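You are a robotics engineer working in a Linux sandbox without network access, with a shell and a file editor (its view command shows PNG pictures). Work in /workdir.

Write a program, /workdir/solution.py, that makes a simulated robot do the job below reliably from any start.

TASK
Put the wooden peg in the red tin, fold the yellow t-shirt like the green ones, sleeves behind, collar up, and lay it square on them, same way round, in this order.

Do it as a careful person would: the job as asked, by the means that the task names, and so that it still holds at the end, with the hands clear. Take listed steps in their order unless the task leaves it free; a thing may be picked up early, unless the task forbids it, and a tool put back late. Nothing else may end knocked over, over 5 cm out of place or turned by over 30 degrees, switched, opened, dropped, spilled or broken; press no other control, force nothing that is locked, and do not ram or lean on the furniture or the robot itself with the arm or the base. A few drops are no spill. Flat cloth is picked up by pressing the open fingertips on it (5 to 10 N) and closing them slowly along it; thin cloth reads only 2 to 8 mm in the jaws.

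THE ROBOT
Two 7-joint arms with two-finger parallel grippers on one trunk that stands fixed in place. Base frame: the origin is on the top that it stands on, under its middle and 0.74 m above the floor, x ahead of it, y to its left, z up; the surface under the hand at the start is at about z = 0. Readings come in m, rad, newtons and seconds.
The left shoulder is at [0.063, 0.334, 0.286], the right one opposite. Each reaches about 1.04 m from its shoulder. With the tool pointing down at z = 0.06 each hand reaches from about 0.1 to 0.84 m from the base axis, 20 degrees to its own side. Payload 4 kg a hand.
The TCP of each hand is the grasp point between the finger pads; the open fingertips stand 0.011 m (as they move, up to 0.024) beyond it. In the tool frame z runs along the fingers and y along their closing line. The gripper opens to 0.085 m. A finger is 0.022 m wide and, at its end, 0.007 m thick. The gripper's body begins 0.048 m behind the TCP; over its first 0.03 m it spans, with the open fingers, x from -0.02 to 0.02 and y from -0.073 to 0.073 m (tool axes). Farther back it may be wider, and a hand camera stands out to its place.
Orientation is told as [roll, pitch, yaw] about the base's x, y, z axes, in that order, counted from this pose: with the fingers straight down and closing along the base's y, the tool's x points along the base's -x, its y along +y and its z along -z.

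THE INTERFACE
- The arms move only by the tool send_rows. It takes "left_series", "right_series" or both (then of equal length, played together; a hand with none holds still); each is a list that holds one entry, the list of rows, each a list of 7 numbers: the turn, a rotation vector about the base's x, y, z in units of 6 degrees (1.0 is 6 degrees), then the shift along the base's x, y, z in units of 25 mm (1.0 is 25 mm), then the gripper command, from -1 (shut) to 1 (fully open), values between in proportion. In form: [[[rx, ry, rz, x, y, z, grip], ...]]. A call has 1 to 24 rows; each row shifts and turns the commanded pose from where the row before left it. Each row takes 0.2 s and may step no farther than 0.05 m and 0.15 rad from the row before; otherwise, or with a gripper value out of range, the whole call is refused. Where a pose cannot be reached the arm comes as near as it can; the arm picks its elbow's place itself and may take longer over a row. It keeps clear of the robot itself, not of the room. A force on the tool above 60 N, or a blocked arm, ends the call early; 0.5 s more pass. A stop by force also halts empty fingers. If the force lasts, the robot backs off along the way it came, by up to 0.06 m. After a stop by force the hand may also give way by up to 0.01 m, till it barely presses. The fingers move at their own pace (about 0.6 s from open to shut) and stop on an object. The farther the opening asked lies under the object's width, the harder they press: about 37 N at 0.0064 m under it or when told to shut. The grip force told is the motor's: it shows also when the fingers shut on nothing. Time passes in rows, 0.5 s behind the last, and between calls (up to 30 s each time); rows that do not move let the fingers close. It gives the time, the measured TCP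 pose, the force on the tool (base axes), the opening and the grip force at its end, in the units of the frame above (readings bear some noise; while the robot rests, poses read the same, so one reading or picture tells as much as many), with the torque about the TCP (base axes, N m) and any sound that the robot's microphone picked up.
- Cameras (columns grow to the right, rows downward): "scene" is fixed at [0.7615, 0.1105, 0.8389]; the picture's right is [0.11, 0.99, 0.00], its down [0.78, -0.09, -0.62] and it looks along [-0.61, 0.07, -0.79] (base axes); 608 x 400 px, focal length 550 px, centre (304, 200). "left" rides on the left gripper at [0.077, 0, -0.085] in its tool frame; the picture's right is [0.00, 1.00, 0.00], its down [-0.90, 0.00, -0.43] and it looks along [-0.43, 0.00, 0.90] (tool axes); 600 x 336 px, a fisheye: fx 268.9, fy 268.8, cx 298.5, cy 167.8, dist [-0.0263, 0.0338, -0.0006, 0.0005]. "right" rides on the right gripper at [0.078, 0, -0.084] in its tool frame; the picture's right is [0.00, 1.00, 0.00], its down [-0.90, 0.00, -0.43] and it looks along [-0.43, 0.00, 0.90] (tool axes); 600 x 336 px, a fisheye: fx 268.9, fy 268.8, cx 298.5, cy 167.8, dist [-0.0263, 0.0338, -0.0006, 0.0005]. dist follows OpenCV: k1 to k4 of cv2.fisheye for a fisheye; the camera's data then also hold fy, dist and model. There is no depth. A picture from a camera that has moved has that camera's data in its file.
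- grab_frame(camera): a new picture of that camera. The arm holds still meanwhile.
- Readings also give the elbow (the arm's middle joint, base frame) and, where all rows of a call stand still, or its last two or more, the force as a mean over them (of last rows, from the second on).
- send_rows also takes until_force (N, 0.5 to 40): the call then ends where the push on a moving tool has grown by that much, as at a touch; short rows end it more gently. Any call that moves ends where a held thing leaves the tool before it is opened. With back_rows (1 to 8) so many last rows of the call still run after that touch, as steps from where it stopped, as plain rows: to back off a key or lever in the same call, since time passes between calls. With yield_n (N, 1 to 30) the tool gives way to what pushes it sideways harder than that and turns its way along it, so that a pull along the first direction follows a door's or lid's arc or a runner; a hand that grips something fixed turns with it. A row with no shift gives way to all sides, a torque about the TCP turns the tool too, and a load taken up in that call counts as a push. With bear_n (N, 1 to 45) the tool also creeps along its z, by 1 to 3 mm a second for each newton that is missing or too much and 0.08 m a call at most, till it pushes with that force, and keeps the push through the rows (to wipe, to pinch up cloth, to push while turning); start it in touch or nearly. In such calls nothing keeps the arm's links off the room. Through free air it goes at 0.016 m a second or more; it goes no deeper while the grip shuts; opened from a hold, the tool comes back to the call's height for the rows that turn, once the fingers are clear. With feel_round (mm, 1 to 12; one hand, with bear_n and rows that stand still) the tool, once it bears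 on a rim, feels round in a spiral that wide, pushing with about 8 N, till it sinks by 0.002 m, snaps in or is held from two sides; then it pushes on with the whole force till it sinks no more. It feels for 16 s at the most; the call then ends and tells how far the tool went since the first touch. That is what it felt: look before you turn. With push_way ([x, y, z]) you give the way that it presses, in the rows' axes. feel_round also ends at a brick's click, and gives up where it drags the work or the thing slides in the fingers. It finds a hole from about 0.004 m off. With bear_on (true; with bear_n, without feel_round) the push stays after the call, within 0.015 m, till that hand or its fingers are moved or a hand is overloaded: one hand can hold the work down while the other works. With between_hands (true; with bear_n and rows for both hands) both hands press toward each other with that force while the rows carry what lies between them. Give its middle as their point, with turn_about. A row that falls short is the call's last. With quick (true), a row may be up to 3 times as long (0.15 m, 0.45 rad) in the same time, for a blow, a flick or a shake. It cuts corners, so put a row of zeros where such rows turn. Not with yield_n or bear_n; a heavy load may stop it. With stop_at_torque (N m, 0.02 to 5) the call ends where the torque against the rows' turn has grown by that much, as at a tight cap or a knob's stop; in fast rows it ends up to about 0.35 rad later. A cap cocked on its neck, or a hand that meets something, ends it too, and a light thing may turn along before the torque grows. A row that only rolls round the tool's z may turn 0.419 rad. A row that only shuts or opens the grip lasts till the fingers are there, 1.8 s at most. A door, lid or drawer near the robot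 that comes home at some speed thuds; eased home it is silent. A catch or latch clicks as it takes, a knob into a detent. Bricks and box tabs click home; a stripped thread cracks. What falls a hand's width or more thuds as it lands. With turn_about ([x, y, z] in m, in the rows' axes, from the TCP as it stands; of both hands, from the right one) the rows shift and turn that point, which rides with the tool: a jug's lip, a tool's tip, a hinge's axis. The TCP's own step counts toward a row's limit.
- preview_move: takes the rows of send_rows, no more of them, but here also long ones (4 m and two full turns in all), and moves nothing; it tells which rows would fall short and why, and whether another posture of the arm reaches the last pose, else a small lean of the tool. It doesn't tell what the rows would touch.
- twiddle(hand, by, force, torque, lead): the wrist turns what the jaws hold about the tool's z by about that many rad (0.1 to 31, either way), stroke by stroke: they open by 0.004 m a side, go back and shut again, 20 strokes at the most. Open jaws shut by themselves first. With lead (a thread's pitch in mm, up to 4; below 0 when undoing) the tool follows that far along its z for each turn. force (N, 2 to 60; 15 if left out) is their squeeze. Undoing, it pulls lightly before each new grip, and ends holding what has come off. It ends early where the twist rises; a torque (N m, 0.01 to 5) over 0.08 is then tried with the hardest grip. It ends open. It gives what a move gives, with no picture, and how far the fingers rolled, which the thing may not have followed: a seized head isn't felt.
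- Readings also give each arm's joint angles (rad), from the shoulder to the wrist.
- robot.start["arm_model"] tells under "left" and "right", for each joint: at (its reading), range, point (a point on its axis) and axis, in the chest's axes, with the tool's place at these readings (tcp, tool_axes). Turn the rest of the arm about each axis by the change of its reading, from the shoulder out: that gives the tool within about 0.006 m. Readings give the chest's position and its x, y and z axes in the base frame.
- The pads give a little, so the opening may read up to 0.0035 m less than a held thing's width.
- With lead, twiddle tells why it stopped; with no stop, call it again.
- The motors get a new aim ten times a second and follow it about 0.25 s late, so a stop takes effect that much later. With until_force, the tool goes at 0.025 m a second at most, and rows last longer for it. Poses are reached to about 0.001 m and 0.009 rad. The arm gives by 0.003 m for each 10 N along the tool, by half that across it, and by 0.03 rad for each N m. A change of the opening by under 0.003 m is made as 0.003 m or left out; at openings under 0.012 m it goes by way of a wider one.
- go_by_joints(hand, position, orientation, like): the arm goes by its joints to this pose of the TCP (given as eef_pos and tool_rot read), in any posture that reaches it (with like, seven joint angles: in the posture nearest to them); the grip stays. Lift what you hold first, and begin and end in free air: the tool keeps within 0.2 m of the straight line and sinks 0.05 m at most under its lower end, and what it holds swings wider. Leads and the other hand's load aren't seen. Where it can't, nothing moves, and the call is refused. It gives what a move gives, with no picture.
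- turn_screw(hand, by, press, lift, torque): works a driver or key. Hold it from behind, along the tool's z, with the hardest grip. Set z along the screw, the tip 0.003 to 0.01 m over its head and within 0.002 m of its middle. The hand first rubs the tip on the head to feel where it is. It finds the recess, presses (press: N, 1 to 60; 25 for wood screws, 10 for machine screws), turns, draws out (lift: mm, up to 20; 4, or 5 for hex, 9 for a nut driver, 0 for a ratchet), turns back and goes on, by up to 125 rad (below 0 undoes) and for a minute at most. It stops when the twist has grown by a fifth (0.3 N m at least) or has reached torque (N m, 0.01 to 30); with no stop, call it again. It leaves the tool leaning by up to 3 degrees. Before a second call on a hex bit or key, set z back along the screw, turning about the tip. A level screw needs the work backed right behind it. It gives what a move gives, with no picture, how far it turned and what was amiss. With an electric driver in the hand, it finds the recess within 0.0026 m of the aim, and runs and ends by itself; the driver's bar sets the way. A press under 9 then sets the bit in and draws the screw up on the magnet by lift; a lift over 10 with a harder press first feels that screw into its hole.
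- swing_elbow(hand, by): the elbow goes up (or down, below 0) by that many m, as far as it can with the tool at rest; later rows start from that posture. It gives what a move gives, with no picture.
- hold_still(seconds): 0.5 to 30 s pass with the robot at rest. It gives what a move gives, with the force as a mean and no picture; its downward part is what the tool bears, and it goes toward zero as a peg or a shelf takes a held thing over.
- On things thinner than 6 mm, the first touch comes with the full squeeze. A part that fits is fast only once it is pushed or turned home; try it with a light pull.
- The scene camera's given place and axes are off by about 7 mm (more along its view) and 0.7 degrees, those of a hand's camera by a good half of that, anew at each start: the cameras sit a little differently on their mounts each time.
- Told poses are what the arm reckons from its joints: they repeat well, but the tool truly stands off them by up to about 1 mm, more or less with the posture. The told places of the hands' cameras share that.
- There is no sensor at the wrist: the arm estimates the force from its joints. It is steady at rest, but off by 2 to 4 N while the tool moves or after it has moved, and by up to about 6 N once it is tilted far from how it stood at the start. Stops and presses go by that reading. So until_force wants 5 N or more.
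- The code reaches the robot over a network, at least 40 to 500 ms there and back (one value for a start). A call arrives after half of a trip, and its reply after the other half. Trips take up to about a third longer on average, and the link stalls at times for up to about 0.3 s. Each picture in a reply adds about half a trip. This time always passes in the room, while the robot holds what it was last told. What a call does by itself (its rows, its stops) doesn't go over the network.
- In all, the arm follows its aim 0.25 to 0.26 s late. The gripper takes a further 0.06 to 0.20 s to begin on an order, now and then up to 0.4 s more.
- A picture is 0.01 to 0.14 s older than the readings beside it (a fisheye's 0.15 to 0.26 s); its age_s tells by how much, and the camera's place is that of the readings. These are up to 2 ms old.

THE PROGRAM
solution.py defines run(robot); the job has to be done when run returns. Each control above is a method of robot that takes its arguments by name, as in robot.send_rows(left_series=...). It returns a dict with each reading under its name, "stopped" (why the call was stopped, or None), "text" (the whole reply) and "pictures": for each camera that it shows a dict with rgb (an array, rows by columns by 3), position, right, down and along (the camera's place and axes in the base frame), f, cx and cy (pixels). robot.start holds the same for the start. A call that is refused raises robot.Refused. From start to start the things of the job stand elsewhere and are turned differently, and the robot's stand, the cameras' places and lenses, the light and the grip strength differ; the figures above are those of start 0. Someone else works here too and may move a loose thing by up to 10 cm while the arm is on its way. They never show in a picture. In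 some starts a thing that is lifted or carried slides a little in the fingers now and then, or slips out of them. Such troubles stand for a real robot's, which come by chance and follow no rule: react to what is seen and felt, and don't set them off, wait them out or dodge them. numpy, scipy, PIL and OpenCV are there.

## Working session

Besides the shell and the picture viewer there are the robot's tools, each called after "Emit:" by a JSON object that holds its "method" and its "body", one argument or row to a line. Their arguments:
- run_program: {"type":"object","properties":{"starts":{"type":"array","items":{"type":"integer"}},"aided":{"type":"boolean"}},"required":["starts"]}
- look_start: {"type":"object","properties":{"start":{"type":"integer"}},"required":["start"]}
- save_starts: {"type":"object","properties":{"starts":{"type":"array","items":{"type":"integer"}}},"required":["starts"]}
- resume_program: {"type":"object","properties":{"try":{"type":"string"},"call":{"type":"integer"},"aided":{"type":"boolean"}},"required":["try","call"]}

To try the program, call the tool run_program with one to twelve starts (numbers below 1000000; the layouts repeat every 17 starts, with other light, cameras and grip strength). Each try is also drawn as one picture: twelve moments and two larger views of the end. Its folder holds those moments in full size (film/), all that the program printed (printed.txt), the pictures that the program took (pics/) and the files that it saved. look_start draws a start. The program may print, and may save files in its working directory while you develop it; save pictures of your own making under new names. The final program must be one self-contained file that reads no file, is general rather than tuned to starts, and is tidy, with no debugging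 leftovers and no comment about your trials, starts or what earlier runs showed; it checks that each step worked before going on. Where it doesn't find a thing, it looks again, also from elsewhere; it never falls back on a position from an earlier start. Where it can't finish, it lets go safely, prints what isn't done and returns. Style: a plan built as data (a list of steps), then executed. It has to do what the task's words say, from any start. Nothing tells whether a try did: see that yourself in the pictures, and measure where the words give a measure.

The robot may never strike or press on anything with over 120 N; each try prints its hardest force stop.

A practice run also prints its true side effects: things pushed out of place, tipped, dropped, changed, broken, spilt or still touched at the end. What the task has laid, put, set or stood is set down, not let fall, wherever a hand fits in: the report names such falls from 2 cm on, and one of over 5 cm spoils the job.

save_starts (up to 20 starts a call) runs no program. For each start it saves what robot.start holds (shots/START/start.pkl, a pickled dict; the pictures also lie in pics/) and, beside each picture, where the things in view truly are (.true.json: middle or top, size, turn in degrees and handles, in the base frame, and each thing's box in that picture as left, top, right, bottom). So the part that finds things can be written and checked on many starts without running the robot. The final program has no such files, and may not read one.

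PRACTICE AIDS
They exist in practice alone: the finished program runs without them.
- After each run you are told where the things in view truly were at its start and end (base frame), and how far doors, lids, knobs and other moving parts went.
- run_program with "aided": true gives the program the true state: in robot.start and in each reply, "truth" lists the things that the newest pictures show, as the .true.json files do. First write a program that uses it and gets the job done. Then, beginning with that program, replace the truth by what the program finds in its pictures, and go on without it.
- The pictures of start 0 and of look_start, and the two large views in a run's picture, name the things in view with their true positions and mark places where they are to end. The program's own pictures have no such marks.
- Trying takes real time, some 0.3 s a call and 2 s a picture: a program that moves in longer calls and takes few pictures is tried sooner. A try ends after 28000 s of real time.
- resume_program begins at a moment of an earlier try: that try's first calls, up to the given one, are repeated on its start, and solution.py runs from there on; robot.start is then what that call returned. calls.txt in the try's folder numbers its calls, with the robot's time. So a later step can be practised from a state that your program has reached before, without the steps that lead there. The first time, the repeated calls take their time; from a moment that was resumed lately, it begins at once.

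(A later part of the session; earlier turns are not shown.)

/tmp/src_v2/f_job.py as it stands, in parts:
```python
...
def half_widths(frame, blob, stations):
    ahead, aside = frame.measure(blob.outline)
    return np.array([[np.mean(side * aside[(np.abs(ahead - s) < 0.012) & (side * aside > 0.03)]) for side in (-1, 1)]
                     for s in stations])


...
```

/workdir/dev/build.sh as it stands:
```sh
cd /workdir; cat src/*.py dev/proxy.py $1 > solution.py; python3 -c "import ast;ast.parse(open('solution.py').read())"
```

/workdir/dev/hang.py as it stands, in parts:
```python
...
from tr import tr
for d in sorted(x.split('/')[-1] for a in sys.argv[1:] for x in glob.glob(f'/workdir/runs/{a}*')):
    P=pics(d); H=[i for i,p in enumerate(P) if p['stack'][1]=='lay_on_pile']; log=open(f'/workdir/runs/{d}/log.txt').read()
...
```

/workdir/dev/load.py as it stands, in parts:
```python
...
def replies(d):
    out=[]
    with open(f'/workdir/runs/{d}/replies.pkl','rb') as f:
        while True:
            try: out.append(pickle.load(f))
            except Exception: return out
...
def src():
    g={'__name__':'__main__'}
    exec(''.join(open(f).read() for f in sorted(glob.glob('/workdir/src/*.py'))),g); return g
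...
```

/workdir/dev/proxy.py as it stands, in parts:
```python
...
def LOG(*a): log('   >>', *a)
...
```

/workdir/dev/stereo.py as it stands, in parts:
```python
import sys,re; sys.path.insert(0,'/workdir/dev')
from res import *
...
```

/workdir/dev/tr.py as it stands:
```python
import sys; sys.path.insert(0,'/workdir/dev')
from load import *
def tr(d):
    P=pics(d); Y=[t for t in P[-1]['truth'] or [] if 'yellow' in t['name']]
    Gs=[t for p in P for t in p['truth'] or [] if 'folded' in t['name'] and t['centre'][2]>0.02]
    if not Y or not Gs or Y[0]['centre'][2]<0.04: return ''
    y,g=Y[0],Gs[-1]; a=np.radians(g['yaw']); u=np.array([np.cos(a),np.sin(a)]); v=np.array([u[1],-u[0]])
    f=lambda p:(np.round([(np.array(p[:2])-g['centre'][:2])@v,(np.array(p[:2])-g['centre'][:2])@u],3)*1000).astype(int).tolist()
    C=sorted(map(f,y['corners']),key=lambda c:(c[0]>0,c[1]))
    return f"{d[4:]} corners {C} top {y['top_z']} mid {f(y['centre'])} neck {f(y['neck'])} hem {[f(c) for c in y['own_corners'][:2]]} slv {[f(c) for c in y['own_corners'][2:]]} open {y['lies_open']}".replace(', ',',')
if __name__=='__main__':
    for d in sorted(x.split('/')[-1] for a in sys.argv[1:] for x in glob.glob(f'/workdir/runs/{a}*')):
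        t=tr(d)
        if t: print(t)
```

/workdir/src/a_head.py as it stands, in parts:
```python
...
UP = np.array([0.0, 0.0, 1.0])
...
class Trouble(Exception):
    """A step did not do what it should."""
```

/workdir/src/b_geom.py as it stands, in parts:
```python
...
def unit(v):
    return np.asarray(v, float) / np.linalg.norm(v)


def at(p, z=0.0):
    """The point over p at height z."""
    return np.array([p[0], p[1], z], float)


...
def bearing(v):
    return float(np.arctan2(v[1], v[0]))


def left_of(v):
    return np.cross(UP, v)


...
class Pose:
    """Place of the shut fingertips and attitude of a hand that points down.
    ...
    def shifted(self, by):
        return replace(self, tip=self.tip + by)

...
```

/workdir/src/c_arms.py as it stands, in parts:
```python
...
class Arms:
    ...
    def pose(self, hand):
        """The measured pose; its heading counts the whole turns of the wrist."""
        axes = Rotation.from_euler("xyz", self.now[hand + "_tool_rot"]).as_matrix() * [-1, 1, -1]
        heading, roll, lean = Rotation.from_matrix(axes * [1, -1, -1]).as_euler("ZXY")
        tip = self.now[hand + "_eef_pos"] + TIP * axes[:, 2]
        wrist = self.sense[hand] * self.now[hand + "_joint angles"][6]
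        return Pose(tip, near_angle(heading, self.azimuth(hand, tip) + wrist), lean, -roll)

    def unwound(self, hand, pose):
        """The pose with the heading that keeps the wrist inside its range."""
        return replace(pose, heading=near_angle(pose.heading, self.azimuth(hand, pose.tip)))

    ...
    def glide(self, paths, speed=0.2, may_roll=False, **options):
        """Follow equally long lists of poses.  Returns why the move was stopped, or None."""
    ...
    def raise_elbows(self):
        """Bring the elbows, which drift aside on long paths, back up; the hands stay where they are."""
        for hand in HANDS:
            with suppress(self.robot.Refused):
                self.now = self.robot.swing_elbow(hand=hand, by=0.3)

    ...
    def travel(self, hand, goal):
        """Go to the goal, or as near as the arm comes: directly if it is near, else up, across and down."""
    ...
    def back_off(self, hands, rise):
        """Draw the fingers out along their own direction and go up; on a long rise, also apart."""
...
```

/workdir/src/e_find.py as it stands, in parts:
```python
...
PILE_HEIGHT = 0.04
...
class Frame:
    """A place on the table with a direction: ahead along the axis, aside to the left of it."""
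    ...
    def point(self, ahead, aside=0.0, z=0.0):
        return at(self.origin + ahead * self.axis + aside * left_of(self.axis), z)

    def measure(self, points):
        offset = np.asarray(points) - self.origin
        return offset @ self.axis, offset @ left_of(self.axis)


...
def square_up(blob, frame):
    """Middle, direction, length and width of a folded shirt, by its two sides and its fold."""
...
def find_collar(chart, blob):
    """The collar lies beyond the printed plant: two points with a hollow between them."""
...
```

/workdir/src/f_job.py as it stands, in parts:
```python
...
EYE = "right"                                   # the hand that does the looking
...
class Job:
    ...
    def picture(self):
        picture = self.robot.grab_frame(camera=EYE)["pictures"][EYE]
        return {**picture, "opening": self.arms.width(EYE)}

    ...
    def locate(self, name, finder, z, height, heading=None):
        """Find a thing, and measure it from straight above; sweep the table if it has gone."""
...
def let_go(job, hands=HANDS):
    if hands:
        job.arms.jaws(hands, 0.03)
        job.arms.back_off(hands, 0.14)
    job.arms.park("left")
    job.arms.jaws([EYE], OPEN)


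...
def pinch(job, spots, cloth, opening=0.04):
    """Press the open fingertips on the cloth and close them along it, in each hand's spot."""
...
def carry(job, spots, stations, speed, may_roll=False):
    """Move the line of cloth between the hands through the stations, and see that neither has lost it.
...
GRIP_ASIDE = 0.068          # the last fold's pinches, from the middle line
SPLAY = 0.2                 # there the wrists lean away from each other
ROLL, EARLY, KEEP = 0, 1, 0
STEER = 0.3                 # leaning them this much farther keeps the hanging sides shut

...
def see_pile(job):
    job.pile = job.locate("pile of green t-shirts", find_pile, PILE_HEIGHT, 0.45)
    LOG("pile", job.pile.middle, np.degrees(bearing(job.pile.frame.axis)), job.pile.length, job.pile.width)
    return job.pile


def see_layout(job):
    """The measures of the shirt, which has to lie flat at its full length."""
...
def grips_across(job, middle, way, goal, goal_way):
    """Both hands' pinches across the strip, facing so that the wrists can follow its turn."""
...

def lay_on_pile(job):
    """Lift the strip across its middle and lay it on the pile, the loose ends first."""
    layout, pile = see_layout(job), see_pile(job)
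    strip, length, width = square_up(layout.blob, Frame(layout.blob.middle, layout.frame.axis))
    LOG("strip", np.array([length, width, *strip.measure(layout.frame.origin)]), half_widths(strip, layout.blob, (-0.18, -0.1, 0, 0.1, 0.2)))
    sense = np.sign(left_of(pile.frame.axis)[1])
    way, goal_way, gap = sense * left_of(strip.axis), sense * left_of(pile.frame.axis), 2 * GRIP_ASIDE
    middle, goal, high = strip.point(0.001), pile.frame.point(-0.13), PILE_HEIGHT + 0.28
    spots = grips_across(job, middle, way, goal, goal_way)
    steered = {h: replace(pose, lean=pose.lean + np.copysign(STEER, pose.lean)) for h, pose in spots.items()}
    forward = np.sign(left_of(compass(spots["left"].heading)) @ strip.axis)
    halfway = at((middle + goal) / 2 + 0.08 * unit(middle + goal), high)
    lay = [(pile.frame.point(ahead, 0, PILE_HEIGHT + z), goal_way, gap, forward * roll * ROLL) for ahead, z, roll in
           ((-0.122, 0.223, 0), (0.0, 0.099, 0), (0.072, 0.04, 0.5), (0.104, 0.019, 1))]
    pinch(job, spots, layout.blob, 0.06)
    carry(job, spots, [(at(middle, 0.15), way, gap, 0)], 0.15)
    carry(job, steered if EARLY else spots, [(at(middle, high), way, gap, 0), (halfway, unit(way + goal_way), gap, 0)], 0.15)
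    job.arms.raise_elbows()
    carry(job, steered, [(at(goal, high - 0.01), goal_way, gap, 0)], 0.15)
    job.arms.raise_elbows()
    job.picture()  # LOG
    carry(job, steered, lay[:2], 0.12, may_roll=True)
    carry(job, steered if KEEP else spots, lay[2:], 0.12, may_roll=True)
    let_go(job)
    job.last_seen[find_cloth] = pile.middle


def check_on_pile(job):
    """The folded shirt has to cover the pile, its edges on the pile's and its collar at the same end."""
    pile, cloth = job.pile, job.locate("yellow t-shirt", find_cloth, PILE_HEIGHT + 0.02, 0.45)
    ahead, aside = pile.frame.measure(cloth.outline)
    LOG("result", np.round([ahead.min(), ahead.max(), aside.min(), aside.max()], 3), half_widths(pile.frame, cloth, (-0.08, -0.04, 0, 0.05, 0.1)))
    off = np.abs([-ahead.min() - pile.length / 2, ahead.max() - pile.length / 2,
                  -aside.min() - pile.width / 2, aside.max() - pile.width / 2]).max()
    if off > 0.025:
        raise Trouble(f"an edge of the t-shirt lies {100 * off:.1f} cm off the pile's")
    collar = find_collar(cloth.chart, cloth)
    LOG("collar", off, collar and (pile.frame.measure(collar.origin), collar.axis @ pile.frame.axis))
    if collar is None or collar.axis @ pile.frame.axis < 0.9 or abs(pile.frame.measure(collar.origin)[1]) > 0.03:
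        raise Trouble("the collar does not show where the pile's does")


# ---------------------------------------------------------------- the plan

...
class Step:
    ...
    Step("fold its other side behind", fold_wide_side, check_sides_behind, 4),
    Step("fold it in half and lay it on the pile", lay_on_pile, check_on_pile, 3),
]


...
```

```bash
cd /workdir; grep -h "TROUBLE" runs/0{07,08,09,10,13,14}_*/log.txt | cut -c1-150 | sed 's/[0-9.]\+ cm/N cm/' | sort | uniq -c | sort -rn; for b in 010 013 014; do grep -H TROUBLE runs/${b}_*/log.txt | cut -c6-170 | sed 's/log.txt:   >> TROUBLE//' ; done | head -60
```

```text
     10    >> TROUBLE fold it in half and lay it on the pile the t-shirt does not lie flat
      8    >> TROUBLE fold it in half and lay it on the pile the cloth was not carried through: a hand fell short of its goal
      7    >> TROUBLE put the peg in the tin a move ended early: a hand fell short of its goal
      7    >> TROUBLE fold it in half and lay it on the pile an edge of the t-shirt lies N cm off the pile's
      4    >> TROUBLE fold its other side behind the t-shirt does not lie flat
      3    >> TROUBLE put the peg in the tin the peg is not in the fingers
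      2    >> TROUBLE fold its other side behind the t-shirt no longer lies where it was seen
      2    >> TROUBLE fold it in half and lay it on the pile the yellow t-shirt was not found
      1    >> TROUBLE put the peg in the tin a move ended early: stopped in row 4 (right hand): the held thing left the tool; the commanded pose is now the me
010_start76/ fold it in half and lay it on the pile an edge of the t-shirt lies 3.3 cm off the pile's
010_start76/ fold it in half and lay it on the pile the t-shirt does not lie flat
010_start76/ fold it in half and lay it on the pile the t-shirt does not lie flat
010_start78/ fold it in half and lay it on the pile an edge of the t-shirt lies 3.7 cm off the pile's
010_start78/ fold it in half and lay it on the pile the yellow t-shirt was not found
010_start78/ fold it in half and lay it on the pile the yellow t-shirt was not found
010_start79/ fold it in half and lay it on the pile an edge of the t-shirt lies 4.1 cm off the pile's
010_start79/ fold it in half and lay it on the pile the t-shirt does not lie flat
010_start79/ fold it in half and lay it on the pile the t-shirt does not lie flat
010_start80/ fold its other side behind the t-shirt does not lie flat
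010_start80/ fold its other side behind the t-shirt does not lie flat
010_start80/ fold its other side behind the t-shirt does not lie flat
010_start80/ fold its other side behind the t-shirt does not lie flat
010_start83/ fold its other side behind the t-shirt no longer lies where it was seen
010_start83/ fold it in half and lay it on the pile an edge of the t-shirt lies 2.7 cm off the pile's
010_start83/ fold it in half and lay it on the pile the t-shirt does not lie flat
010_start83/ fold it in half and lay it on the pile the t-shirt does not lie flat
010_start84/ fold it in half and lay it on the pile an edge of the t-shirt lies 2.9 cm off the pile's
010_start84/ fold it in half and lay it on the pile the t-shirt does not lie flat
010_start84/ fold it in half and lay it on the pile the t-shirt does not lie flat
010_start88/ fold it in half and lay it on the pile an edge of the t-shirt lies 2.8 cm off the pile's
010_start88/ fold it in half and lay it on the pile the t-shirt does not lie flat
010_start88/ fold it in half and lay it on the pile the t-shirt does not lie flat
013_start100/ fold it in half and lay it on the pile the cloth was not carried through: a hand fell short of its goal
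013_start102/ put the peg in the tin the peg is not in the fingers
013_start102/ fold it in half and lay it on the pile an edge of the t-shirt lies 2.5 cm off the pile's
013_start103/ put the peg in the tin a move ended early: stopped in row 4 (right hand): the held thing left the tool; the commanded pose is now 
013_start103/ fold it in half and lay it on the pile the cloth was not carried through: a hand fell short of its goal
013_start92/ fold it in half and lay it on the pile the cloth was not carried through: a hand fell short of its goal
013_start93/ fold it in half and lay it on the pile the cloth was not carried through: a hand fell short of its goal
013_start94/ fold it in half and lay it on the pile the cloth was not carried through: a hand fell short of its goal
013_start95/ fold it in half and lay it on the pile the cloth was not carried through: a hand fell short of its goal
013_start97/ fold it in half and lay it on the pile the cloth was not carried through: a hand fell short of its goal
013_start98/ fold it in half and lay it on the pile the cloth was not carried through: a hand fell short of its goal
014_start109/ put the peg in the tin the peg is not in the fingers
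014_start112/ fold its other side behind the t-shirt no longer lies where it was seen
014_start115/ put the peg in the tin the peg is not in the fingers
014_start115/ put the peg in the tin a move ended early: a hand fell short of its goal
014_start115/ put the peg in the tin a move ended early: a hand fell short of its goal
014_start115/ put the peg in the tin a move ended early: a hand fell short of its goal
014_start115/ put the peg in the tin a move ended early: a hand fell short of its goal
014_start115/ put the peg in the tin a move ended early: a hand fell short of its goal
014_start115/ put the peg in the tin a move ended early: a hand fell short of its goal
014_start115/ put the peg in the tin a move ended early: a hand fell short of its goal
```

```bash
cd /workdir; cat > dev/moved.py <<'E'
import sys; sys.path.insert(0,'/workdir/dev')
from load import *
from multiprocessing import Pool
def one(d):
    last={}; out=[]
    for i,(n,k,L) in enumerate(replies(d)):
        if not isinstance(L,dict): continue
        for t in L.get('truth') or []:
            nm=t['name']
            if 'folded' in nm: nm+=str(t['centre'][2]>0.02)
            if 'yellow' in nm or 'centre' not in t: continue
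            c=np.array(t['centre'])
            if nm in last and np.linalg.norm(c[:2]-last[nm][:2])>0.012 and 'peg' not in nm: out.append((nm,i,round(float(np.linalg.norm(c[:2]-last[nm][:2])),3),k.get('_stack',[''])[-1:]))
            last[nm]=c
    return d,out
if __name__=='__main__':
    ds=sorted(x.split('/')[-1] for a in sys.argv[1:] for x in glob.glob(f'/workdir/runs/{a}*'))
    for d,o in Pool(2).map(one,ds):
        if o: print(d,o)
    print(len(ds))
E
python3 dev/moved.py 006 007 008 009 010 013 014
```

```text
81
```

```bash
cd /workdir; cp -r src /tmp/src_ctx5; python3 - <<'E'
p='src/f_job.py'; s=open(p).read()
s=s.replace("ROLL, EARLY, KEEP = 0, 1, 0\n","")
a=s.index("def lay_on_pile(job):"); b=s.index("def check_on_pile(job):")
s=s[:a]+'''def lay_on_pile(job):
    """Lift the strip across its middle and lay it on the pile, the loose ends first."""
    layout, pile = see_layout(job), see_pile(job)
    strip, length, width = square_up(layout.blob, Frame(layout.blob.middle, layout.frame.axis))
    LOG("strip", np.array([length, width, *strip.measure(layout.frame.origin)]), half_widths(strip, layout.blob, (-0.18, -0.1, 0, 0.1, 0.2)))
    sense = np.sign(left_of(pile.frame.axis)[1])
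    way, goal_way, gap = sense * left_of(strip.axis), sense * left_of(pile.frame.axis), 2 * GRIP_ASIDE
    middle, goal, high = strip.point(0.001), pile.frame.point(-0.13), PILE_HEIGHT + 0.28
    halfway = at((middle + goal) / 2 + 0.08 * unit(middle + goal), high)
    lay = [(pile.frame.point(ahead, aside, PILE_HEIGHT + z), goal_way, gap, 0) for ahead, aside, z in
           ((-0.124, -0.004, 0.223), (-0.002, -0.004, 0.099), (0.069, -0.003, 0.04), (0.101, -0.002, 0.019))]
    spots = grips_across(job, middle, way, goal, goal_way)
    steered = {h: replace(pose, lean=pose.lean + np.copysign(STEER, pose.lean)) for h, pose in spots.items()}
    pinch(job, spots, layout.blob, 0.06)
    carry(job, spots, [(at(middle, 0.15), way, gap, 0)], 0.15)
    carry(job, steered, [(at(middle, high), way, gap, 0), (halfway, unit(way + goal_way), gap, 0)], 0.15)
    job.arms.raise_elbows()
    carry(job, steered, [(at(goal, high - 0.01), goal_way, gap, 0)], 0.15)
    job.arms.raise_elbows()
    job.picture()  # LOG
    carry(job, steered, lay[:2], 0.12, may_roll=True)
    carry(job, spots, lay[2:], 0.12, may_roll=True)
    let_go(job)
    job.last_seen[find_cloth] = pile.middle


def pat_flat(job):
    """Press the chest of the folded shirt down lightly with the open fingertips."""
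    arms, frame = job.arms, job.pile.frame
    for ahead in (-0.05, 0.02):
        over = arms.unwound(EYE, Pose(frame.point(ahead, 0, PILE_HEIGHT + 0.07), bearing(-frame.axis)))
        arms.travel(EYE, over)
        arms.glide({EYE: [over.shifted(-0.074 * UP)]}, 0.1, may_roll=True, until_force=8)
        arms.back_off([EYE], 0.04)


'''+s[b:]
s=s.replace('''    Step("fold it in half and lay it on the pile", lay_on_pile, check_on_pile, 3),
''','''    Step("fold it in half and lay it on the pile", lay_on_pile, check_on_pile, 3),
    Step("pat it flat", pat_flat, check_neat, 2),
''')
a=s.index("def check_on_pile(job):"); b=s.index("# ---------------------------------------------------------------- the plan")
s=s[:a]+'''def see_folded(job):
    """The folded shirt, and how far its worst edge lies off the pile's."""
    pile, cloth = job.pile, job.locate("yellow t-shirt", find_cloth, PILE_HEIGHT + 0.02, 0.45)
    ahead, aside = pile.frame.measure(cloth.outline)
    LOG("result", np.round([ahead.min(), ahead.max(), aside.min(), aside.max()], 3), half_widths(pile.frame, cloth, (-0.08, -0.04, 0, 0.05, 0.1)))
    return cloth, np.abs([-ahead.min() - pile.length / 2, ahead.max() - pile.length / 2,
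                          -aside.min() - pile.width / 2, aside.max() - pile.width / 2]).max()


def check_on_pile(job):
    if see_folded(job)[1] > 0.06:
        raise Trouble("the t-shirt does not lie on the pile")


def check_neat(job):
    """The shirt's edges have to lie on the pile's, and its collar in the middle of the same end."""
    frame, (cloth, off) = job.pile.frame, see_folded(job)
    if off > 0.025:
        raise Trouble(f"an edge of the t-shirt lies {100 * off:.1f} cm off the pile's")
    collar = find_collar(cloth.chart, cloth)
    LOG("collar", off, collar and (frame.measure(collar.origin), collar.axis @ frame.axis))
    if collar is None or collar.axis @ frame.axis < 0.9 or abs(frame.measure(collar.origin)[1]) > 0.03:
        raise Trouble("the collar does not show where the pile's does")


'''+s[b:]
open(p,'w').write(s)
E
cat dev/fake.py | head -40; sh dev/build.sh; timeout 500 python3 dev/fake.py 17 | tail -5; tail -5 /tmp/fk/log.txt | cut -c1-200; python3 dev/tr.py 014; python3 dev/res.py 014
```

```text
# flat-world stand-in for the robot: catches programming errors before a real try
import sys; sys.path.insert(0,'/workdir/dev')
from load import *
import os,tempfile
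from scipy.spatial.transform import Rotation as Rot
G=src(); Chart,Lens=G['Chart'],G['Lens']
class Fake:
    class Refused(Exception): pass
    def __init__(s,new,old):
        d=f'006_start{new}'; s.start=replies(d)[0][2]; s.s=dict(s.start); P=pics(d); s.T=truth(d)
        L=Lens(); L.mount,L.cast=pickle.load(open('/tmp/M.pkl','rb'))[new]; s.c=Chart(L,P[:4],0.012); s.tex=s.c.rgb.copy(); s.tex[~s.c.seen]=(170,160,150)
        s.p0=P[0]; s.stage=0; s.hold=None; s.peg=np.array(s.T['wooden peg']['centre'])
        s.later=[]
        for f in ('p01_right_fold1','p04_right_fold2','p08_right_end'):
            p=pickle.load(open(f'/workdir/runs/005_start{old}/{f}.pkl','rb')); p['opening']=0.085; s.later.append(Chart(Lens(),[p],0.004 if 'end' not in f else 0.05))
        s.rho={h:(1 if h=='right' else -1)*s.s[h+'_joint angles'][6] for h in('left','right')}
    def send_rows(s,**k):
        s.s=dict(s.s); rel=False
        for h in('left','right'):
            if h+'_series' in k:
                rows=k[h+'_series'][0]; assert 1<=len(rows)<=24
                for r in rows:
                    r=np.array(r); assert np.linalg.norm(r[:3])*np.radians(6)<=0.15 and np.linalg.norm(r[3:6])<=2 and abs(r[6])<=1,r
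                    p=s.s[h+'_eef_pos']=(np.array(s.s[h+'_eef_pos'])+r[3:6]*0.025).tolist()
                    R=Rot.from_rotvec(r[:3]*np.radians(6))*Rot.from_euler('xyz',s.s[h+'_tool_rot']); s.s[h+'_tool_rot']=R.as_euler('xyz').tolist()
                    x=-R.as_matrix()[:,0]; s.rho[h]=G['near_angle'](np.arctan2(x[1],x[0])-np.arctan2(p[1]-(0.334 if h=='left' else -0.334),p[0]-0.063),s.rho[h])
                    s.s[h+'_joint angles']=[0]*6+[(1 if h=='right' else -1)*s.rho[h]]
                w=(r[6]+1)/2*0.085
                if w<0.002 and s.hold is None: s.hold='peg' if np.linalg.norm((p-s.peg)[:2])<0.03 else 'cloth'; s.pegtake(p)
                if s.hold and w<0.002: w=0.015 if s.hold=='peg' else 0.004
                elif s.hold and h=='right': rel=True
                s.s[h+'_width']=w
        if rel:
            if s.hold=='peg':
                x=-R.as_matrix()[:,0]; a,b=G['Frame'](np.array(p)-0.024*R.as_matrix()[:,2],x).measure(s.c.points); s.tex[(abs(a)<0.052)&(abs(b)<0.008)]=s.wood
            else:
                c=s.later[s.stage]; s.stage+=1; y=G['morph'](s.mask(),cv2.MORPH_DILATE,7); s.tex[y]=np.median(s.tex[s.c.bare()],0)
                m=G['morph'](G['find_cloth'](c).mask if G['find_cloth'](c) else c.blobs(c.yellow(),0.02)[0].mask,cv2.MORPH_DILATE,1); s.tex[m]=c.rgb[m]; s.m=m
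            s.hold=None
        s.s['t']=round(s.s['t']+0.2*len(rows)+0.7,1); s.s['stopped']=None; return s.s
Done: the peg is in the tin and the t-shirt lies folded on the pile.
123 travel<look<locate t=93.6 real=17  | r [0.522, 0.138, 0.324] w=0.085 g=0.0 Fz=0.0 j=[0.0, 0.0, 0.0, 0.0, 0.0, 0.0, 1.6]
124 GBJ swing<travel<look t=93.6 real=17  r [0.48, 0.116, 0.352] like [0.8, 0.6, 0.0, 0.9, 0.0, 1.6, 0.0] got [0.8, 0.6, 0.0, 0.9, 0.0, 1.6, 0.0] w 0.085
125 grab_frame {'camera': 'right'} picture<look<locate
   >> result [-0.099  0.107 -0.117  0.107] [[81,85],[114,106],[98,101],[85,96],[57,65]]
   >> collar 0.01969384646120574 ((np.float64(-0.09823810041558453), np.float64(0.008559843527322116)), np.float64(0.9999999571576597))
start104 corners [[-99,-105],[-102,96],[117,-90],[113,101]] top 0.085 mid [9,1] neck [-110,3] hem [[-98,-42],[-87,47]] slv [[-58,0],[-34,21]] open 0.27
start105 corners [[-101,-105],[-104,106],[115,-100],[110,97]] top 0.082 mid [7,-2] neck [-110,-3] hem [[-93,-39],[-106,53]] slv [[-40,-19],[-25,-14]] open 0.27
start106 corners [[-91,-109],[-101,104],[119,-95],[120,101]] top 0.079 mid [14,0] neck [-109,1] hem [[-98,-51],[-94,29]] slv [[-28,-23],[-18,18]] open 0.27
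start107 corners [[-94,-92],[-92,118],[110,-102],[124,90]] top 0.081 mid [13,4] neck [-103,19] hem [[-92,-41],[-96,60]] slv [[-45,-5],[-44,3]] open 0.27
start108 corners [[-89,-101],[-96,113],[120,-92],[127,96]] top 0.077 mid [17,7] neck [-100,11] hem [[-88,-56],[-87,69]] slv [[-44,-11],[-17,31]] open 0.27
start109 corners [[-104,-85],[-95,118],[113,-99],[114,96]] top 0.083 mid [13,4] neck [-100,25] hem [[-93,-46],[-101,97]] slv [[-26,-3],[-37,-4]] open 0.27
start110 corners [[-100,-101],[-104,106],[121,-95],[117,99]] top 0.084 mid [11,1] neck [-110,0] hem [[-83,-36],[-91,32]] slv [[-53,-12],[-27,16]] open 0.28
start111 corners [[-100,-93],[-95,116],[113,-100],[120,89]] top 0.081 mid [12,4] neck [-104,9] hem [[-94,-29],[-90,39]] slv [[-32,-12],[-38,1]] open 0.27
start112 corners [[-92,-109],[-101,101],[114,-95],[106,99]] top 0.084 mid [9,-2] neck [-105,0] hem [[-93,-39],[-79,46]] slv [[-39,-11],[-25,-6]] open 0.27
start113 corners [[-99,-99],[-99,115],[111,-96],[114,104]] top 0.081 mid [8,6] neck [-111,14] hem [[-95,-40],[-88,54]] slv [[-46,-21],[-43,4]] open 0.28
start114 corners [[-97,-93],[-99,124],[115,-95],[118,100]] top 0.079 mid [9,11] neck [-108,25] hem [[-89,-35],[-93,62]] slv [[-55,-4],[-25,13]] open 0.28
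104: 1 0 0 [-0.116  0.124 -0.111  0.108] [[110,98],[110,105],[107,107],[97,99],[93,101]]
105: 1 0.25 0 [-0.119  0.122 -0.11   0.108] [[108,106],[108,107],[106,102],[100,100],[96,99]]
106: 0 0 0 [-0.116  0.13  -0.11   0.102] [[107,100],[109,100],[104,101],[97,101],[95,101]]
107: 1 0 1 [-0.112  0.128 -0.103  0.113] [[93,111],[102,112],[99,110],[97,104],[99,96]]
108: 1 0 0 [-0.108  0.13  -0.101  0.114] [[95,111],[100,112],[99,108],[94,103],[93,99]]
109: 1 0.25 0 [-0.109  0.125 -0.102  0.118] [[91,117],[96,115],[94,110],[95,104],[99,97]]
110: 0 0 0 [-0.119  0.128 -0.106  0.106] [[102,105],[106,103],[103,102],[99,98],[97,93]]
111: 1 0 1 [-0.116  0.126 -0.101  0.112] [[97,111],[100,111],[99,109],[97,102],[98,94]]
112: 1 0 0 [-0.115  0.125 -0.108  0.105] [[105,101],[105,103],[103,104],[101,100],[96,96]]
113: 1 0.25 0 [-0.117  0.125 -0.102  0.117] [[101,113],[101,116],[100,116],[96,106],[97,102]]
114: 0 0 0 [-0.113  0.126 -0.098  0.122] [[95,121],[98,120],[96,119],[95,114],[97,102]]
```

Emit:
{"method": "run_program", "body": {
  "starts": [143,144,145,146,147,148,149,150,154,155,158,159],
  "aided": true
}}

```text
start 143: the program ran to its end; ended at 339 s after 128 calls; force stops 0; side effects: none; picture: runs/019_start143/film.png
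truly, at the start (base frame, m): wooden peg middle [0.247, 0.271, 0.008], turned 140.0 degrees; tin top [0.365, 0.349, 0.004], turned 48.0 degrees; yellow gardening t-shirt middle [0.194, -0.088, 0.011], its own corners (two of the hem, then the upper outer ends) [[0.459, -0.072, 0.004], [0.181, 0.14, 0.002], [0.129, 0.016, 0.001], [0.178, -0.256, 0.019]], the middle of its top edge [0.037, -0.157, 0.002], 62% lying open; red tin middle [0.365, 0.349, 0.02], turned 48.0 degrees; leaflet middle [0.644, 0.615, 0.133], turned 45.0 degrees; folded green t-shirt middle [0.569, 0.145, 0.031], turned 47.0 degrees; folded green t-shirt middle [0.568, 0.14, 0.01], turned 44.0 degrees
truly, at the end (base frame, m): wooden peg middle [0.367, 0.353, 0.012], turned 138.0 degrees; tin top [0.364, 0.348, 0.004], turned 48.0 degrees; yellow gardening t-shirt middle [0.569, 0.139, 0.054], its own corners (two of the hem, then the upper outer ends) [[0.458, 0.173, 0.048], [0.524, 0.244, 0.048], [0.514, 0.15, 0.056], [0.519, 0.179, 0.047]], the middle of its top edge [0.492, 0.235, 0.043], 29% lying open; folded green t-shirt middle [0.569, 0.145, 0.031], turned 47.0 degrees; folded green t-shirt middle [0.568, 0.14, 0.01], turned 44.0 degrees; red tin middle [0.364, 0.348, 0.02], turned 48.0 degrees
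Done: the peg is in the tin and the t-shirt lies folded on the pile.

start 144: the program ran to its end; ended at 342 s after 127 calls; force stops 0; side effects: none; picture: runs/019_start144/film.png
truly, at the start (base frame, m): wooden peg middle [0.173, 0.259, 0.008], turned 149.0 degrees; tin top [0.372, 0.391, 0.004], turned 63.0 degrees; yellow gardening t-shirt middle [0.195, -0.076, 0.011], its own corners (two of the hem, then the upper outer ends) [[0.449, -0.001, 0.004], [0.131, 0.142, 0.002], [0.107, 0.01, 0.001], [0.217, -0.244, 0.019]], the middle of its top edge [0.057, -0.18, 0.002], 62% lying open; leaflet middle [0.609, 0.65, 0.133], turned 45.0 degrees; folded green t-shirt middle [0.549, 0.187, 0.031], turned 46.0 degrees; folded green t-shirt middle [0.548, 0.182, 0.01], turned 44.0 degrees; red tin middle [0.372, 0.391, 0.02], turned 63.0 degrees; case roof middle [0.707, 0.438, 0.045], turned 45.0 degrees
truly, at the end (base frame, m): wooden peg middle [0.373, 0.398, 0.012], turned 154.0 degrees; tin top [0.372, 0.391, 0.004], turned 63.0 degrees; yellow gardening t-shirt middle [0.549, 0.181, 0.054], its own corners (two of the hem, then the upper outer ends) [[0.441, 0.231, 0.046], [0.552, 0.299, 0.054], [0.485, 0.21, 0.06], [0.532, 0.216, 0.046]], the middle of its top edge [0.462, 0.264, 0.043], 28% lying open; folded green t-shirt middle [0.549, 0.187, 0.031], turned 46.0 degrees; folded green t-shirt middle [0.548, 0.182, 0.01], turned 44.0 degrees; red tin middle [0.372, 0.391, 0.02], turned 63.0 degrees
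Done: the peg is in the tin and the t-shirt lies folded on the pile.

start 145: the program ran to its end; ended at 295 s after 128 calls; force stops 0; side effects: none; picture: runs/019_start145/film.png
truly, at the start (base frame, m): wooden peg middle [0.234, 0.288, 0.008], turned 171.0 degrees; tin top [0.371, 0.335, 0.004], turned 47.0 degrees; yellow gardening t-shirt middle [0.191, -0.09, 0.011], its own corners (two of the hem, then the upper outer ends) [[0.455, -0.071, 0.004], [0.175, 0.137, 0.002], [0.124, 0.013, 0.001], [0.176, -0.258, 0.019]], the middle of its top edge [0.034, -0.161, 0.002], 62% lying open; leaflet middle [0.609, 0.65, 0.133], turned 45.0 degrees; red tin middle [0.371, 0.335, 0.02], turned 47.0 degrees; folded green t-shirt middle [0.553, 0.198, 0.031], turned 48.0 degrees; folded green t-shirt middle [0.552, 0.194, 0.01], turned 45.0 degrees; case roof middle [0.707, 0.438, 0.045], turned 45.0 degrees
truly, at the end (base frame, m): wooden peg middle [0.371, 0.337, 0.012], turned 137.0 degrees; tin top [0.371, 0.335, 0.004], turned 47.0 degrees; yellow gardening t-shirt middle [0.552, 0.189, 0.054], its own corners (two of the hem, then the upper outer ends) [[0.458, 0.235, 0.049], [0.512, 0.295, 0.058], [0.5, 0.209, 0.052], [0.533, 0.222, 0.046]], the middle of its top edge [0.46, 0.268, 0.042], 28% lying open; folded green t-shirt middle [0.553, 0.198, 0.031], turned 48.0 degrees; folded green t-shirt middle [0.552, 0.194, 0.01], turned 45.0 degrees; red tin middle [0.371, 0.335, 0.02], turned 47.0 degrees
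Done: the peg is in the tin and the t-shirt lies folded on the pile.

start 146: the program ran to its end; ended at 360 s after 139 calls; force stops 0; side effects: none; picture: runs/019_start146/film.png
truly, at the start (base frame, m): wooden peg middle [0.262, 0.241, 0.008], turned -86.0 degrees; tin top [0.404, 0.341, 0.004], turned 39.0 degrees; yellow gardening t-shirt middle [0.192, -0.092, 0.011], its own corners (two of the hem, then the upper outer ends) [[0.446, -0.018, 0.004], [0.129, 0.127, 0.002], [0.105, -0.005, 0.001], [0.213, -0.259, 0.019]], the middle of its top edge [0.054, -0.194, 0.002], 62% lying open; red tin middle [0.404, 0.341, 0.02], turned 39.0 degrees; folded green t-shirt middle [0.573, 0.142, 0.031], turned 46.0 degrees; leaflet middle [0.644, 0.614, 0.133], turned 45.0 degrees; folded green t-shirt middle [0.572, 0.137, 0.01], turned 43.0 degrees; case roof middle [0.742, 0.403, 0.045], turned 45.0 degrees
truly, at the end (base frame, m): wooden peg middle [0.406, 0.345, 0.012], turned -50.0 degrees; tin top [0.404, 0.34, 0.004], turned 39.0 degrees; yellow gardening t-shirt middle [0.573, 0.135, 0.055], its own corners (two of the hem, then the upper outer ends) [[0.459, 0.165, 0.047], [0.541, 0.25, 0.051], [0.512, 0.163, 0.054], [0.549, 0.177, 0.047]], the middle of its top edge [0.49, 0.228, 0.043], 28% lying open; folded green t-shirt middle [0.573, 0.142, 0.031], turned 46.0 degrees; folded green t-shirt middle [0.572, 0.137, 0.01], turned 43.0 degrees; red tin middle [0.404, 0.34, 0.02], turned 39.0 degrees
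Trying to fold its other side behind: the t-shirt no longer lies where it was seen.
Done: the peg is in the tin and the t-shirt lies folded on the pile.

start 147: the program ran to its end; ended at 305 s after 128 calls; force stops 0; side effects: none; picture: runs/019_start147/film.png
truly, at the start (base frame, m): wooden peg middle [0.252, 0.222, 0.008], turned -113.0 degrees; tin top [0.381, 0.392, 0.004], turned 6.0 degrees; yellow gardening t-shirt middle [0.211, -0.104, 0.011], its own corners (two of the hem, then the upper outer ends) [[0.472, -0.063, 0.004], [0.176, 0.121, 0.002], [0.135, -0.006, 0.001], [0.21, -0.273, 0.019]], the middle of its top edge [0.06, -0.188, 0.002], 62% lying open; red tin middle [0.381, 0.392, 0.02], turned 6.0 degrees; folded green t-shirt middle [0.534, 0.174, 0.031], turned 44.0 degrees; folded green t-shirt middle [0.535, 0.17, 0.01], turned 42.0 degrees; leaflet middle [0.609, 0.65, 0.133], turned 45.0 degrees; case roof middle [0.707, 0.438, 0.045], turned 45.0 degrees
truly, at the end (base frame, m): wooden peg middle [0.382, 0.395, 0.012], turned -84.0 degrees; tin top [0.378, 0.39, 0.004], turned 7.0 degrees; yellow gardening t-shirt middle [0.54, 0.167, 0.054], its own corners (two of the hem, then the upper outer ends) [[0.443, 0.215, 0.047], [0.504, 0.269, 0.052], [0.488, 0.2, 0.051], [0.508, 0.19, 0.048]], the middle of its top edge [0.454, 0.257, 0.043], 28% lying open; folded green t-shirt middle [0.535, 0.174, 0.031], turned 44.0 degrees; folded green t-shirt middle [0.535, 0.17, 0.01], turned 42.0 degrees; red tin middle [0.378, 0.39, 0.02], turned 7.0 degrees
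Done: the peg is in the tin and the t-shirt lies folded on the pile.

start 148: the program ran to its end; ended at 360 s after 126 calls; force stops 0; side effects: none; picture: runs/019_start148/film.png
truly, at the start (base frame, m): wooden peg middle [0.248, 0.255, 0.008], turned -51.0 degrees; tin top [0.405, 0.381, 0.004], turned 39.0 degrees; yellow gardening t-shirt middle [0.19, -0.06, 0.011], its own corners (two of the hem, then the upper outer ends) [[0.443, 0.017, 0.004], [0.124, 0.158, 0.002], [0.102, 0.026, 0.001], [0.213, -0.227, 0.019]], the middle of its top edge [0.053, -0.164, 0.002], 62% lying open; red tin middle [0.405, 0.381, 0.02], turned 39.0 degrees; leaflet middle [0.609, 0.65, 0.133], turned 45.0 degrees; folded green t-shirt middle [0.534, 0.173, 0.031], turned 45.0 degrees; folded green t-shirt middle [0.534, 0.169, 0.01], turned 43.0 degrees; case roof middle [0.707, 0.439, 0.045], turned 45.0 degrees
truly, at the end (base frame, m): wooden peg middle [0.408, 0.384, 0.012], turned -52.0 degrees; tin top [0.403, 0.379, 0.004], turned 39.0 degrees; yellow gardening t-shirt middle [0.539, 0.165, 0.054], its own corners (two of the hem, then the upper outer ends) [[0.422, 0.209, 0.047], [0.484, 0.276, 0.048], [0.506, 0.186, 0.057], [0.511, 0.176, 0.054]], the middle of its top edge [0.454, 0.255, 0.043], 27% lying open; folded green t-shirt middle [0.534, 0.173, 0.031], turned 45.0 degrees; folded green t-shirt middle [0.534, 0.169, 0.01], turned 43.0 degrees; red tin middle [0.403, 0.379, 0.02], turned 39.0 degrees
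Done: the peg is in the tin and the t-shirt lies folded on the pile.

start 149: the program ran to its end; ended at 332 s after 127 calls; force stops 0; side effects: none; picture: runs/019_start149/film.png
truly, at the start (base frame, m): wooden peg middle [0.167, 0.266, 0.008], turned 91.0 degrees; tin top [0.34, 0.381, 0.004], turned 38.0 degrees; yellow gardening t-shirt middle [0.198, -0.066, 0.011], its own corners (two of the hem, then the upper outer ends) [[0.457, -0.012, 0.004], [0.152, 0.156, 0.002], [0.118, 0.027, 0.001], [0.206, -0.235, 0.019]], the middle of its top edge [0.052, -0.158, 0.002], 62% lying open; red tin middle [0.34, 0.381, 0.02], turned 38.0 degrees; leaflet middle [0.609, 0.65, 0.133], turned 45.0 degrees; folded green t-shirt middle [0.519, 0.15, 0.031], turned 46.0 degrees; folded green t-shirt middle [0.519, 0.146, 0.01], turned 43.0 degrees; case roof middle [0.707, 0.438, 0.045], turned 45.0 degrees
truly, at the end (base frame, m): wooden peg middle [0.34, 0.387, 0.012], turned 128.0 degrees; tin top [0.34, 0.381, 0.004], turned 38.0 degrees; yellow gardening t-shirt middle [0.519, 0.145, 0.054], its own corners (two of the hem, then the upper outer ends) [[0.429, 0.182, 0.059], [0.484, 0.236, 0.045], [0.46, 0.169, 0.055], [0.494, 0.196, 0.052]], the middle of its top edge [0.438, 0.239, 0.043], 28% lying open; folded green t-shirt middle [0.519, 0.15, 0.031], turned 46.0 degrees; folded green t-shirt middle [0.519, 0.146, 0.01], turned 43.0 degrees
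Done: the peg is in the tin and the t-shirt lies folded on the pile.

start 150: the program ran to its end; ended at 295 s after 127 calls; force stops 0; side effects: none; picture: runs/019_start150/film.png
truly, at the start (base frame, m): wooden peg middle [0.26, 0.233, 0.008], turned 117.0 degrees; tin top [0.351, 0.301, 0.004], turned 14.0 degrees; yellow gardening t-shirt middle [0.216, -0.11, 0.011], its own corners (two of the hem, then the upper outer ends) [[0.476, -0.059, 0.004], [0.173, 0.114, 0.002], [0.137, -0.015, 0.001], [0.221, -0.279, 0.019]], the middle of its top edge [0.069, -0.199, 0.002], 62% lying open; red tin middle [0.351, 0.301, 0.02], turned 14.0 degrees; leaflet middle [0.609, 0.579, 0.133], turned 45.0 degrees; case roof middle [0.707, 0.368, 0.045], turned 45.0 degrees; folded green t-shirt middle [0.529, 0.109, 0.031], turned 46.0 degrees; folded green t-shirt middle [0.529, 0.104, 0.01], turned 44.0 degrees; pothos cutting middle [0.781, 0.237, 0.052], turned 45.0 degrees; mint cutting middle [0.859, 0.315, 0.056], turned 45.0 degrees
truly, at the end (base frame, m): wooden peg middle [0.349, 0.302, 0.012], turned 104.0 degrees; tin top [0.351, 0.301, 0.004], turned 14.0 degrees; yellow gardening t-shirt middle [0.537, 0.103, 0.053], its own corners (two of the hem, then the upper outer ends) [[0.439, 0.159, 0.046], [0.486, 0.2, 0.048], [0.48, 0.134, 0.058], [0.529, 0.137, 0.056]], the middle of its top edge [0.448, 0.19, 0.043], 29% lying open; folded green t-shirt middle [0.529, 0.109, 0.031], turned 46.0 degrees; folded green t-shirt middle [0.529, 0.104, 0.01], turned 44.0 degrees; red tin middle [0.351, 0.301, 0.02], turned 14.0 degrees
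Done: the peg is in the tin and the t-shirt lies folded on the pile.

start 154: the program ran to its end; ended at 352 s after 127 calls; force stops 0; side effects: none; picture: runs/019_start154/film.png
truly, at the start (base frame, m): wooden peg middle [0.298, 0.262, 0.008], turned 156.0 degrees; tin top [0.361, 0.405, 0.004], turned 57.0 degrees; yellow gardening t-shirt middle [0.228, -0.094, 0.011], its own corners (two of the hem, then the upper outer ends) [[0.491, -0.066, 0.004], [0.204, 0.133, 0.002], [0.157, 0.007, 0.001], [0.219, -0.262, 0.019]], the middle of its top edge [0.074, -0.17, 0.002], 62% lying open; red tin middle [0.361, 0.405, 0.02], turned 57.0 degrees; leaflet middle [0.609, 0.65, 0.133], turned 45.0 degrees; case roof middle [0.707, 0.439, 0.045], turned 45.0 degrees; folded green t-shirt middle [0.568, 0.207, 0.031], turned 44.0 degrees; folded green t-shirt middle [0.569, 0.204, 0.01], turned 41.0 degrees
truly, at the end (base frame, m): wooden peg middle [0.365, 0.406, 0.012], turned 147.0 degrees; tin top [0.358, 0.402, 0.004], turned 57.0 degrees; yellow gardening t-shirt middle [0.574, 0.203, 0.054], its own corners (two of the hem, then the upper outer ends) [[0.463, 0.245, 0.048], [0.546, 0.319, 0.049], [0.521, 0.224, 0.057], [0.541, 0.241, 0.049]], the middle of its top edge [0.501, 0.3, 0.043], 28% lying open; folded green t-shirt middle [0.568, 0.207, 0.031], turned 44.0 degrees; folded green t-shirt middle [0.569, 0.204, 0.01], turned 41.0 degrees; pothos cutting middle [0.781, 0.308, 0.052], turned 45.0 degrees; red tin middle [0.358, 0.402, 0.02], turned 57.0 degrees
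Done: the peg is in the tin and the t-shirt lies folded on the pile.

start 155: the program ran to its end; ended at 324 s after 127 calls; force stops 0; side effects: none; picture: runs/019_start155/film.png
truly, at the start (base frame, m): wooden peg middle [0.279, 0.239, 0.008], turned 105.0 degrees; tin top [0.363, 0.405, 0.004], turned 50.0 degrees; yellow gardening t-shirt middle [0.204, -0.094, 0.011], its own corners (two of the hem, then the upper outer ends) [[0.468, -0.081, 0.004], [0.192, 0.133, 0.002], [0.138, 0.01, 0.001], [0.185, -0.262, 0.019]], the middle of its top edge [0.045, -0.162, 0.002], 62% lying open; red tin middle [0.363, 0.405, 0.02], turned 50.0 degrees; leaflet middle [0.609, 0.65, 0.133], turned 45.0 degrees; folded green t-shirt middle [0.537, 0.174, 0.031], turned 46.0 degrees; folded green t-shirt middle [0.536, 0.169, 0.01], turned 44.0 degrees; case roof middle [0.707, 0.439, 0.045], turned 45.0 degrees
truly, at the end (base frame, m): wooden peg middle [0.367, 0.411, 0.012], turned 141.0 degrees; tin top [0.36, 0.402, 0.004], turned 50.0 degrees; yellow gardening t-shirt middle [0.539, 0.166, 0.054], its own corners (two of the hem, then the upper outer ends) [[0.432, 0.214, 0.047], [0.515, 0.257, 0.055], [0.494, 0.201, 0.058], [0.503, 0.194, 0.048]], the middle of its top edge [0.446, 0.244, 0.043], 27% lying open; folded green t-shirt middle [0.537, 0.174, 0.031], turned 46.0 degrees; folded green t-shirt middle [0.536, 0.169, 0.01], turned 44.0 degrees
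Done: the peg is in the tin and the t-shirt lies folded on the pile.

start 158: the program ran to its end; ended at 297 s after 126 calls; force stops 0; side effects: none; picture: runs/019_start158/film.png
truly, at the start (base frame, m): wooden peg middle [0.308, 0.214, 0.008], turned 62.0 degrees; tin top [0.392, 0.355, 0.004], turned 37.0 degrees; yellow gardening t-shirt middle [0.236, -0.095, 0.011], its own corners (two of the hem, then the upper outer ends) [[0.496, -0.046, 0.004], [0.194, 0.129, 0.002], [0.158, 0.0, 0.001], [0.241, -0.264, 0.019]], the middle of its top edge [0.089, -0.184, 0.002], 62% lying open; red tin middle [0.392, 0.355, 0.02], turned 37.0 degrees; leaflet middle [0.609, 0.65, 0.133], turned 45.0 degrees; folded green t-shirt middle [0.525, 0.164, 0.031], turned 47.0 degrees; folded green t-shirt middle [0.524, 0.159, 0.01], turned 45.0 degrees; case roof middle [0.707, 0.439, 0.045], turned 45.0 degrees; pothos cutting middle [0.781, 0.308, 0.052], turned 45.0 degrees
truly, at the end (base frame, m): wooden peg middle [0.393, 0.357, 0.012], turned 127.0 degrees; tin top [0.392, 0.355, 0.004], turned 37.0 degrees; yellow gardening t-shirt middle [0.531, 0.155, 0.053], its own corners (two of the hem, then the upper outer ends) [[0.43, 0.211, 0.047], [0.481, 0.277, 0.048], [0.474, 0.176, 0.061], [0.49, 0.189, 0.048]], the middle of its top edge [0.447, 0.237, 0.048], 28% lying open; folded green t-shirt middle [0.525, 0.164, 0.031], turned 47.0 degrees; folded green t-shirt middle [0.524, 0.159, 0.01], turned 45.0 degrees; red tin middle [0.392, 0.355, 0.02], turned 37.0 degrees
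Done: the peg is in the tin and the t-shirt lies folded on the pile.

start 159: the program ran to its end; ended at 323 s after 123 calls; force stops 0; side effects: none; picture: runs/019_start159/film.png
truly, at the start (base frame, m): wooden peg middle [0.161, 0.187, 0.008], turned -120.0 degrees; tin top [0.005, 0.218, 0.004], turned 87.0 degrees; yellow gardening t-shirt middle [0.311, -0.14, 0.011], its own corners (two of the hem, then the upper outer ends) [[0.476, 0.067, 0.004], [0.133, 0.002, 0.002], [0.19, -0.12, 0.001], [0.426, -0.264, 0.019]], the middle of its top edge [0.258, -0.304, 0.002], 62% lying open; pothos cutting middle [0.435, 0.57, 0.052], turned 90.0 degrees; folded green t-shirt middle [0.351, 0.319, 0.031], turned 89.0 degrees; folded green t-shirt middle [0.353, 0.317, 0.01], turned 87.0 degrees; case roof middle [0.29, 0.61, 0.045], turned 90.0 degrees; mint cutting middle [0.435, 0.68, 0.056], turned 90.0 degrees
truly, at the end (base frame, m): wooden peg middle [0.002, 0.223, 0.012], turned -4.0 degrees; tin top [0.005, 0.218, 0.004], turned 87.0 degrees; yellow gardening t-shirt middle [0.362, 0.319, 0.054], its own corners (two of the hem, then the upper outer ends) [[0.26, 0.26, 0.051], [0.251, 0.37, 0.045], [0.315, 0.278, 0.05], [0.319, 0.341, 0.047]], the middle of its top edge [0.239, 0.329, 0.044], 28% lying open; folded green t-shirt middle [0.351, 0.319, 0.031], turned 89.0 degrees; folded green t-shirt middle [0.353, 0.317, 0.01], turned 87.0 degrees
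Done: the peg is in the tin and the t-shirt lies folded on the pile.
```

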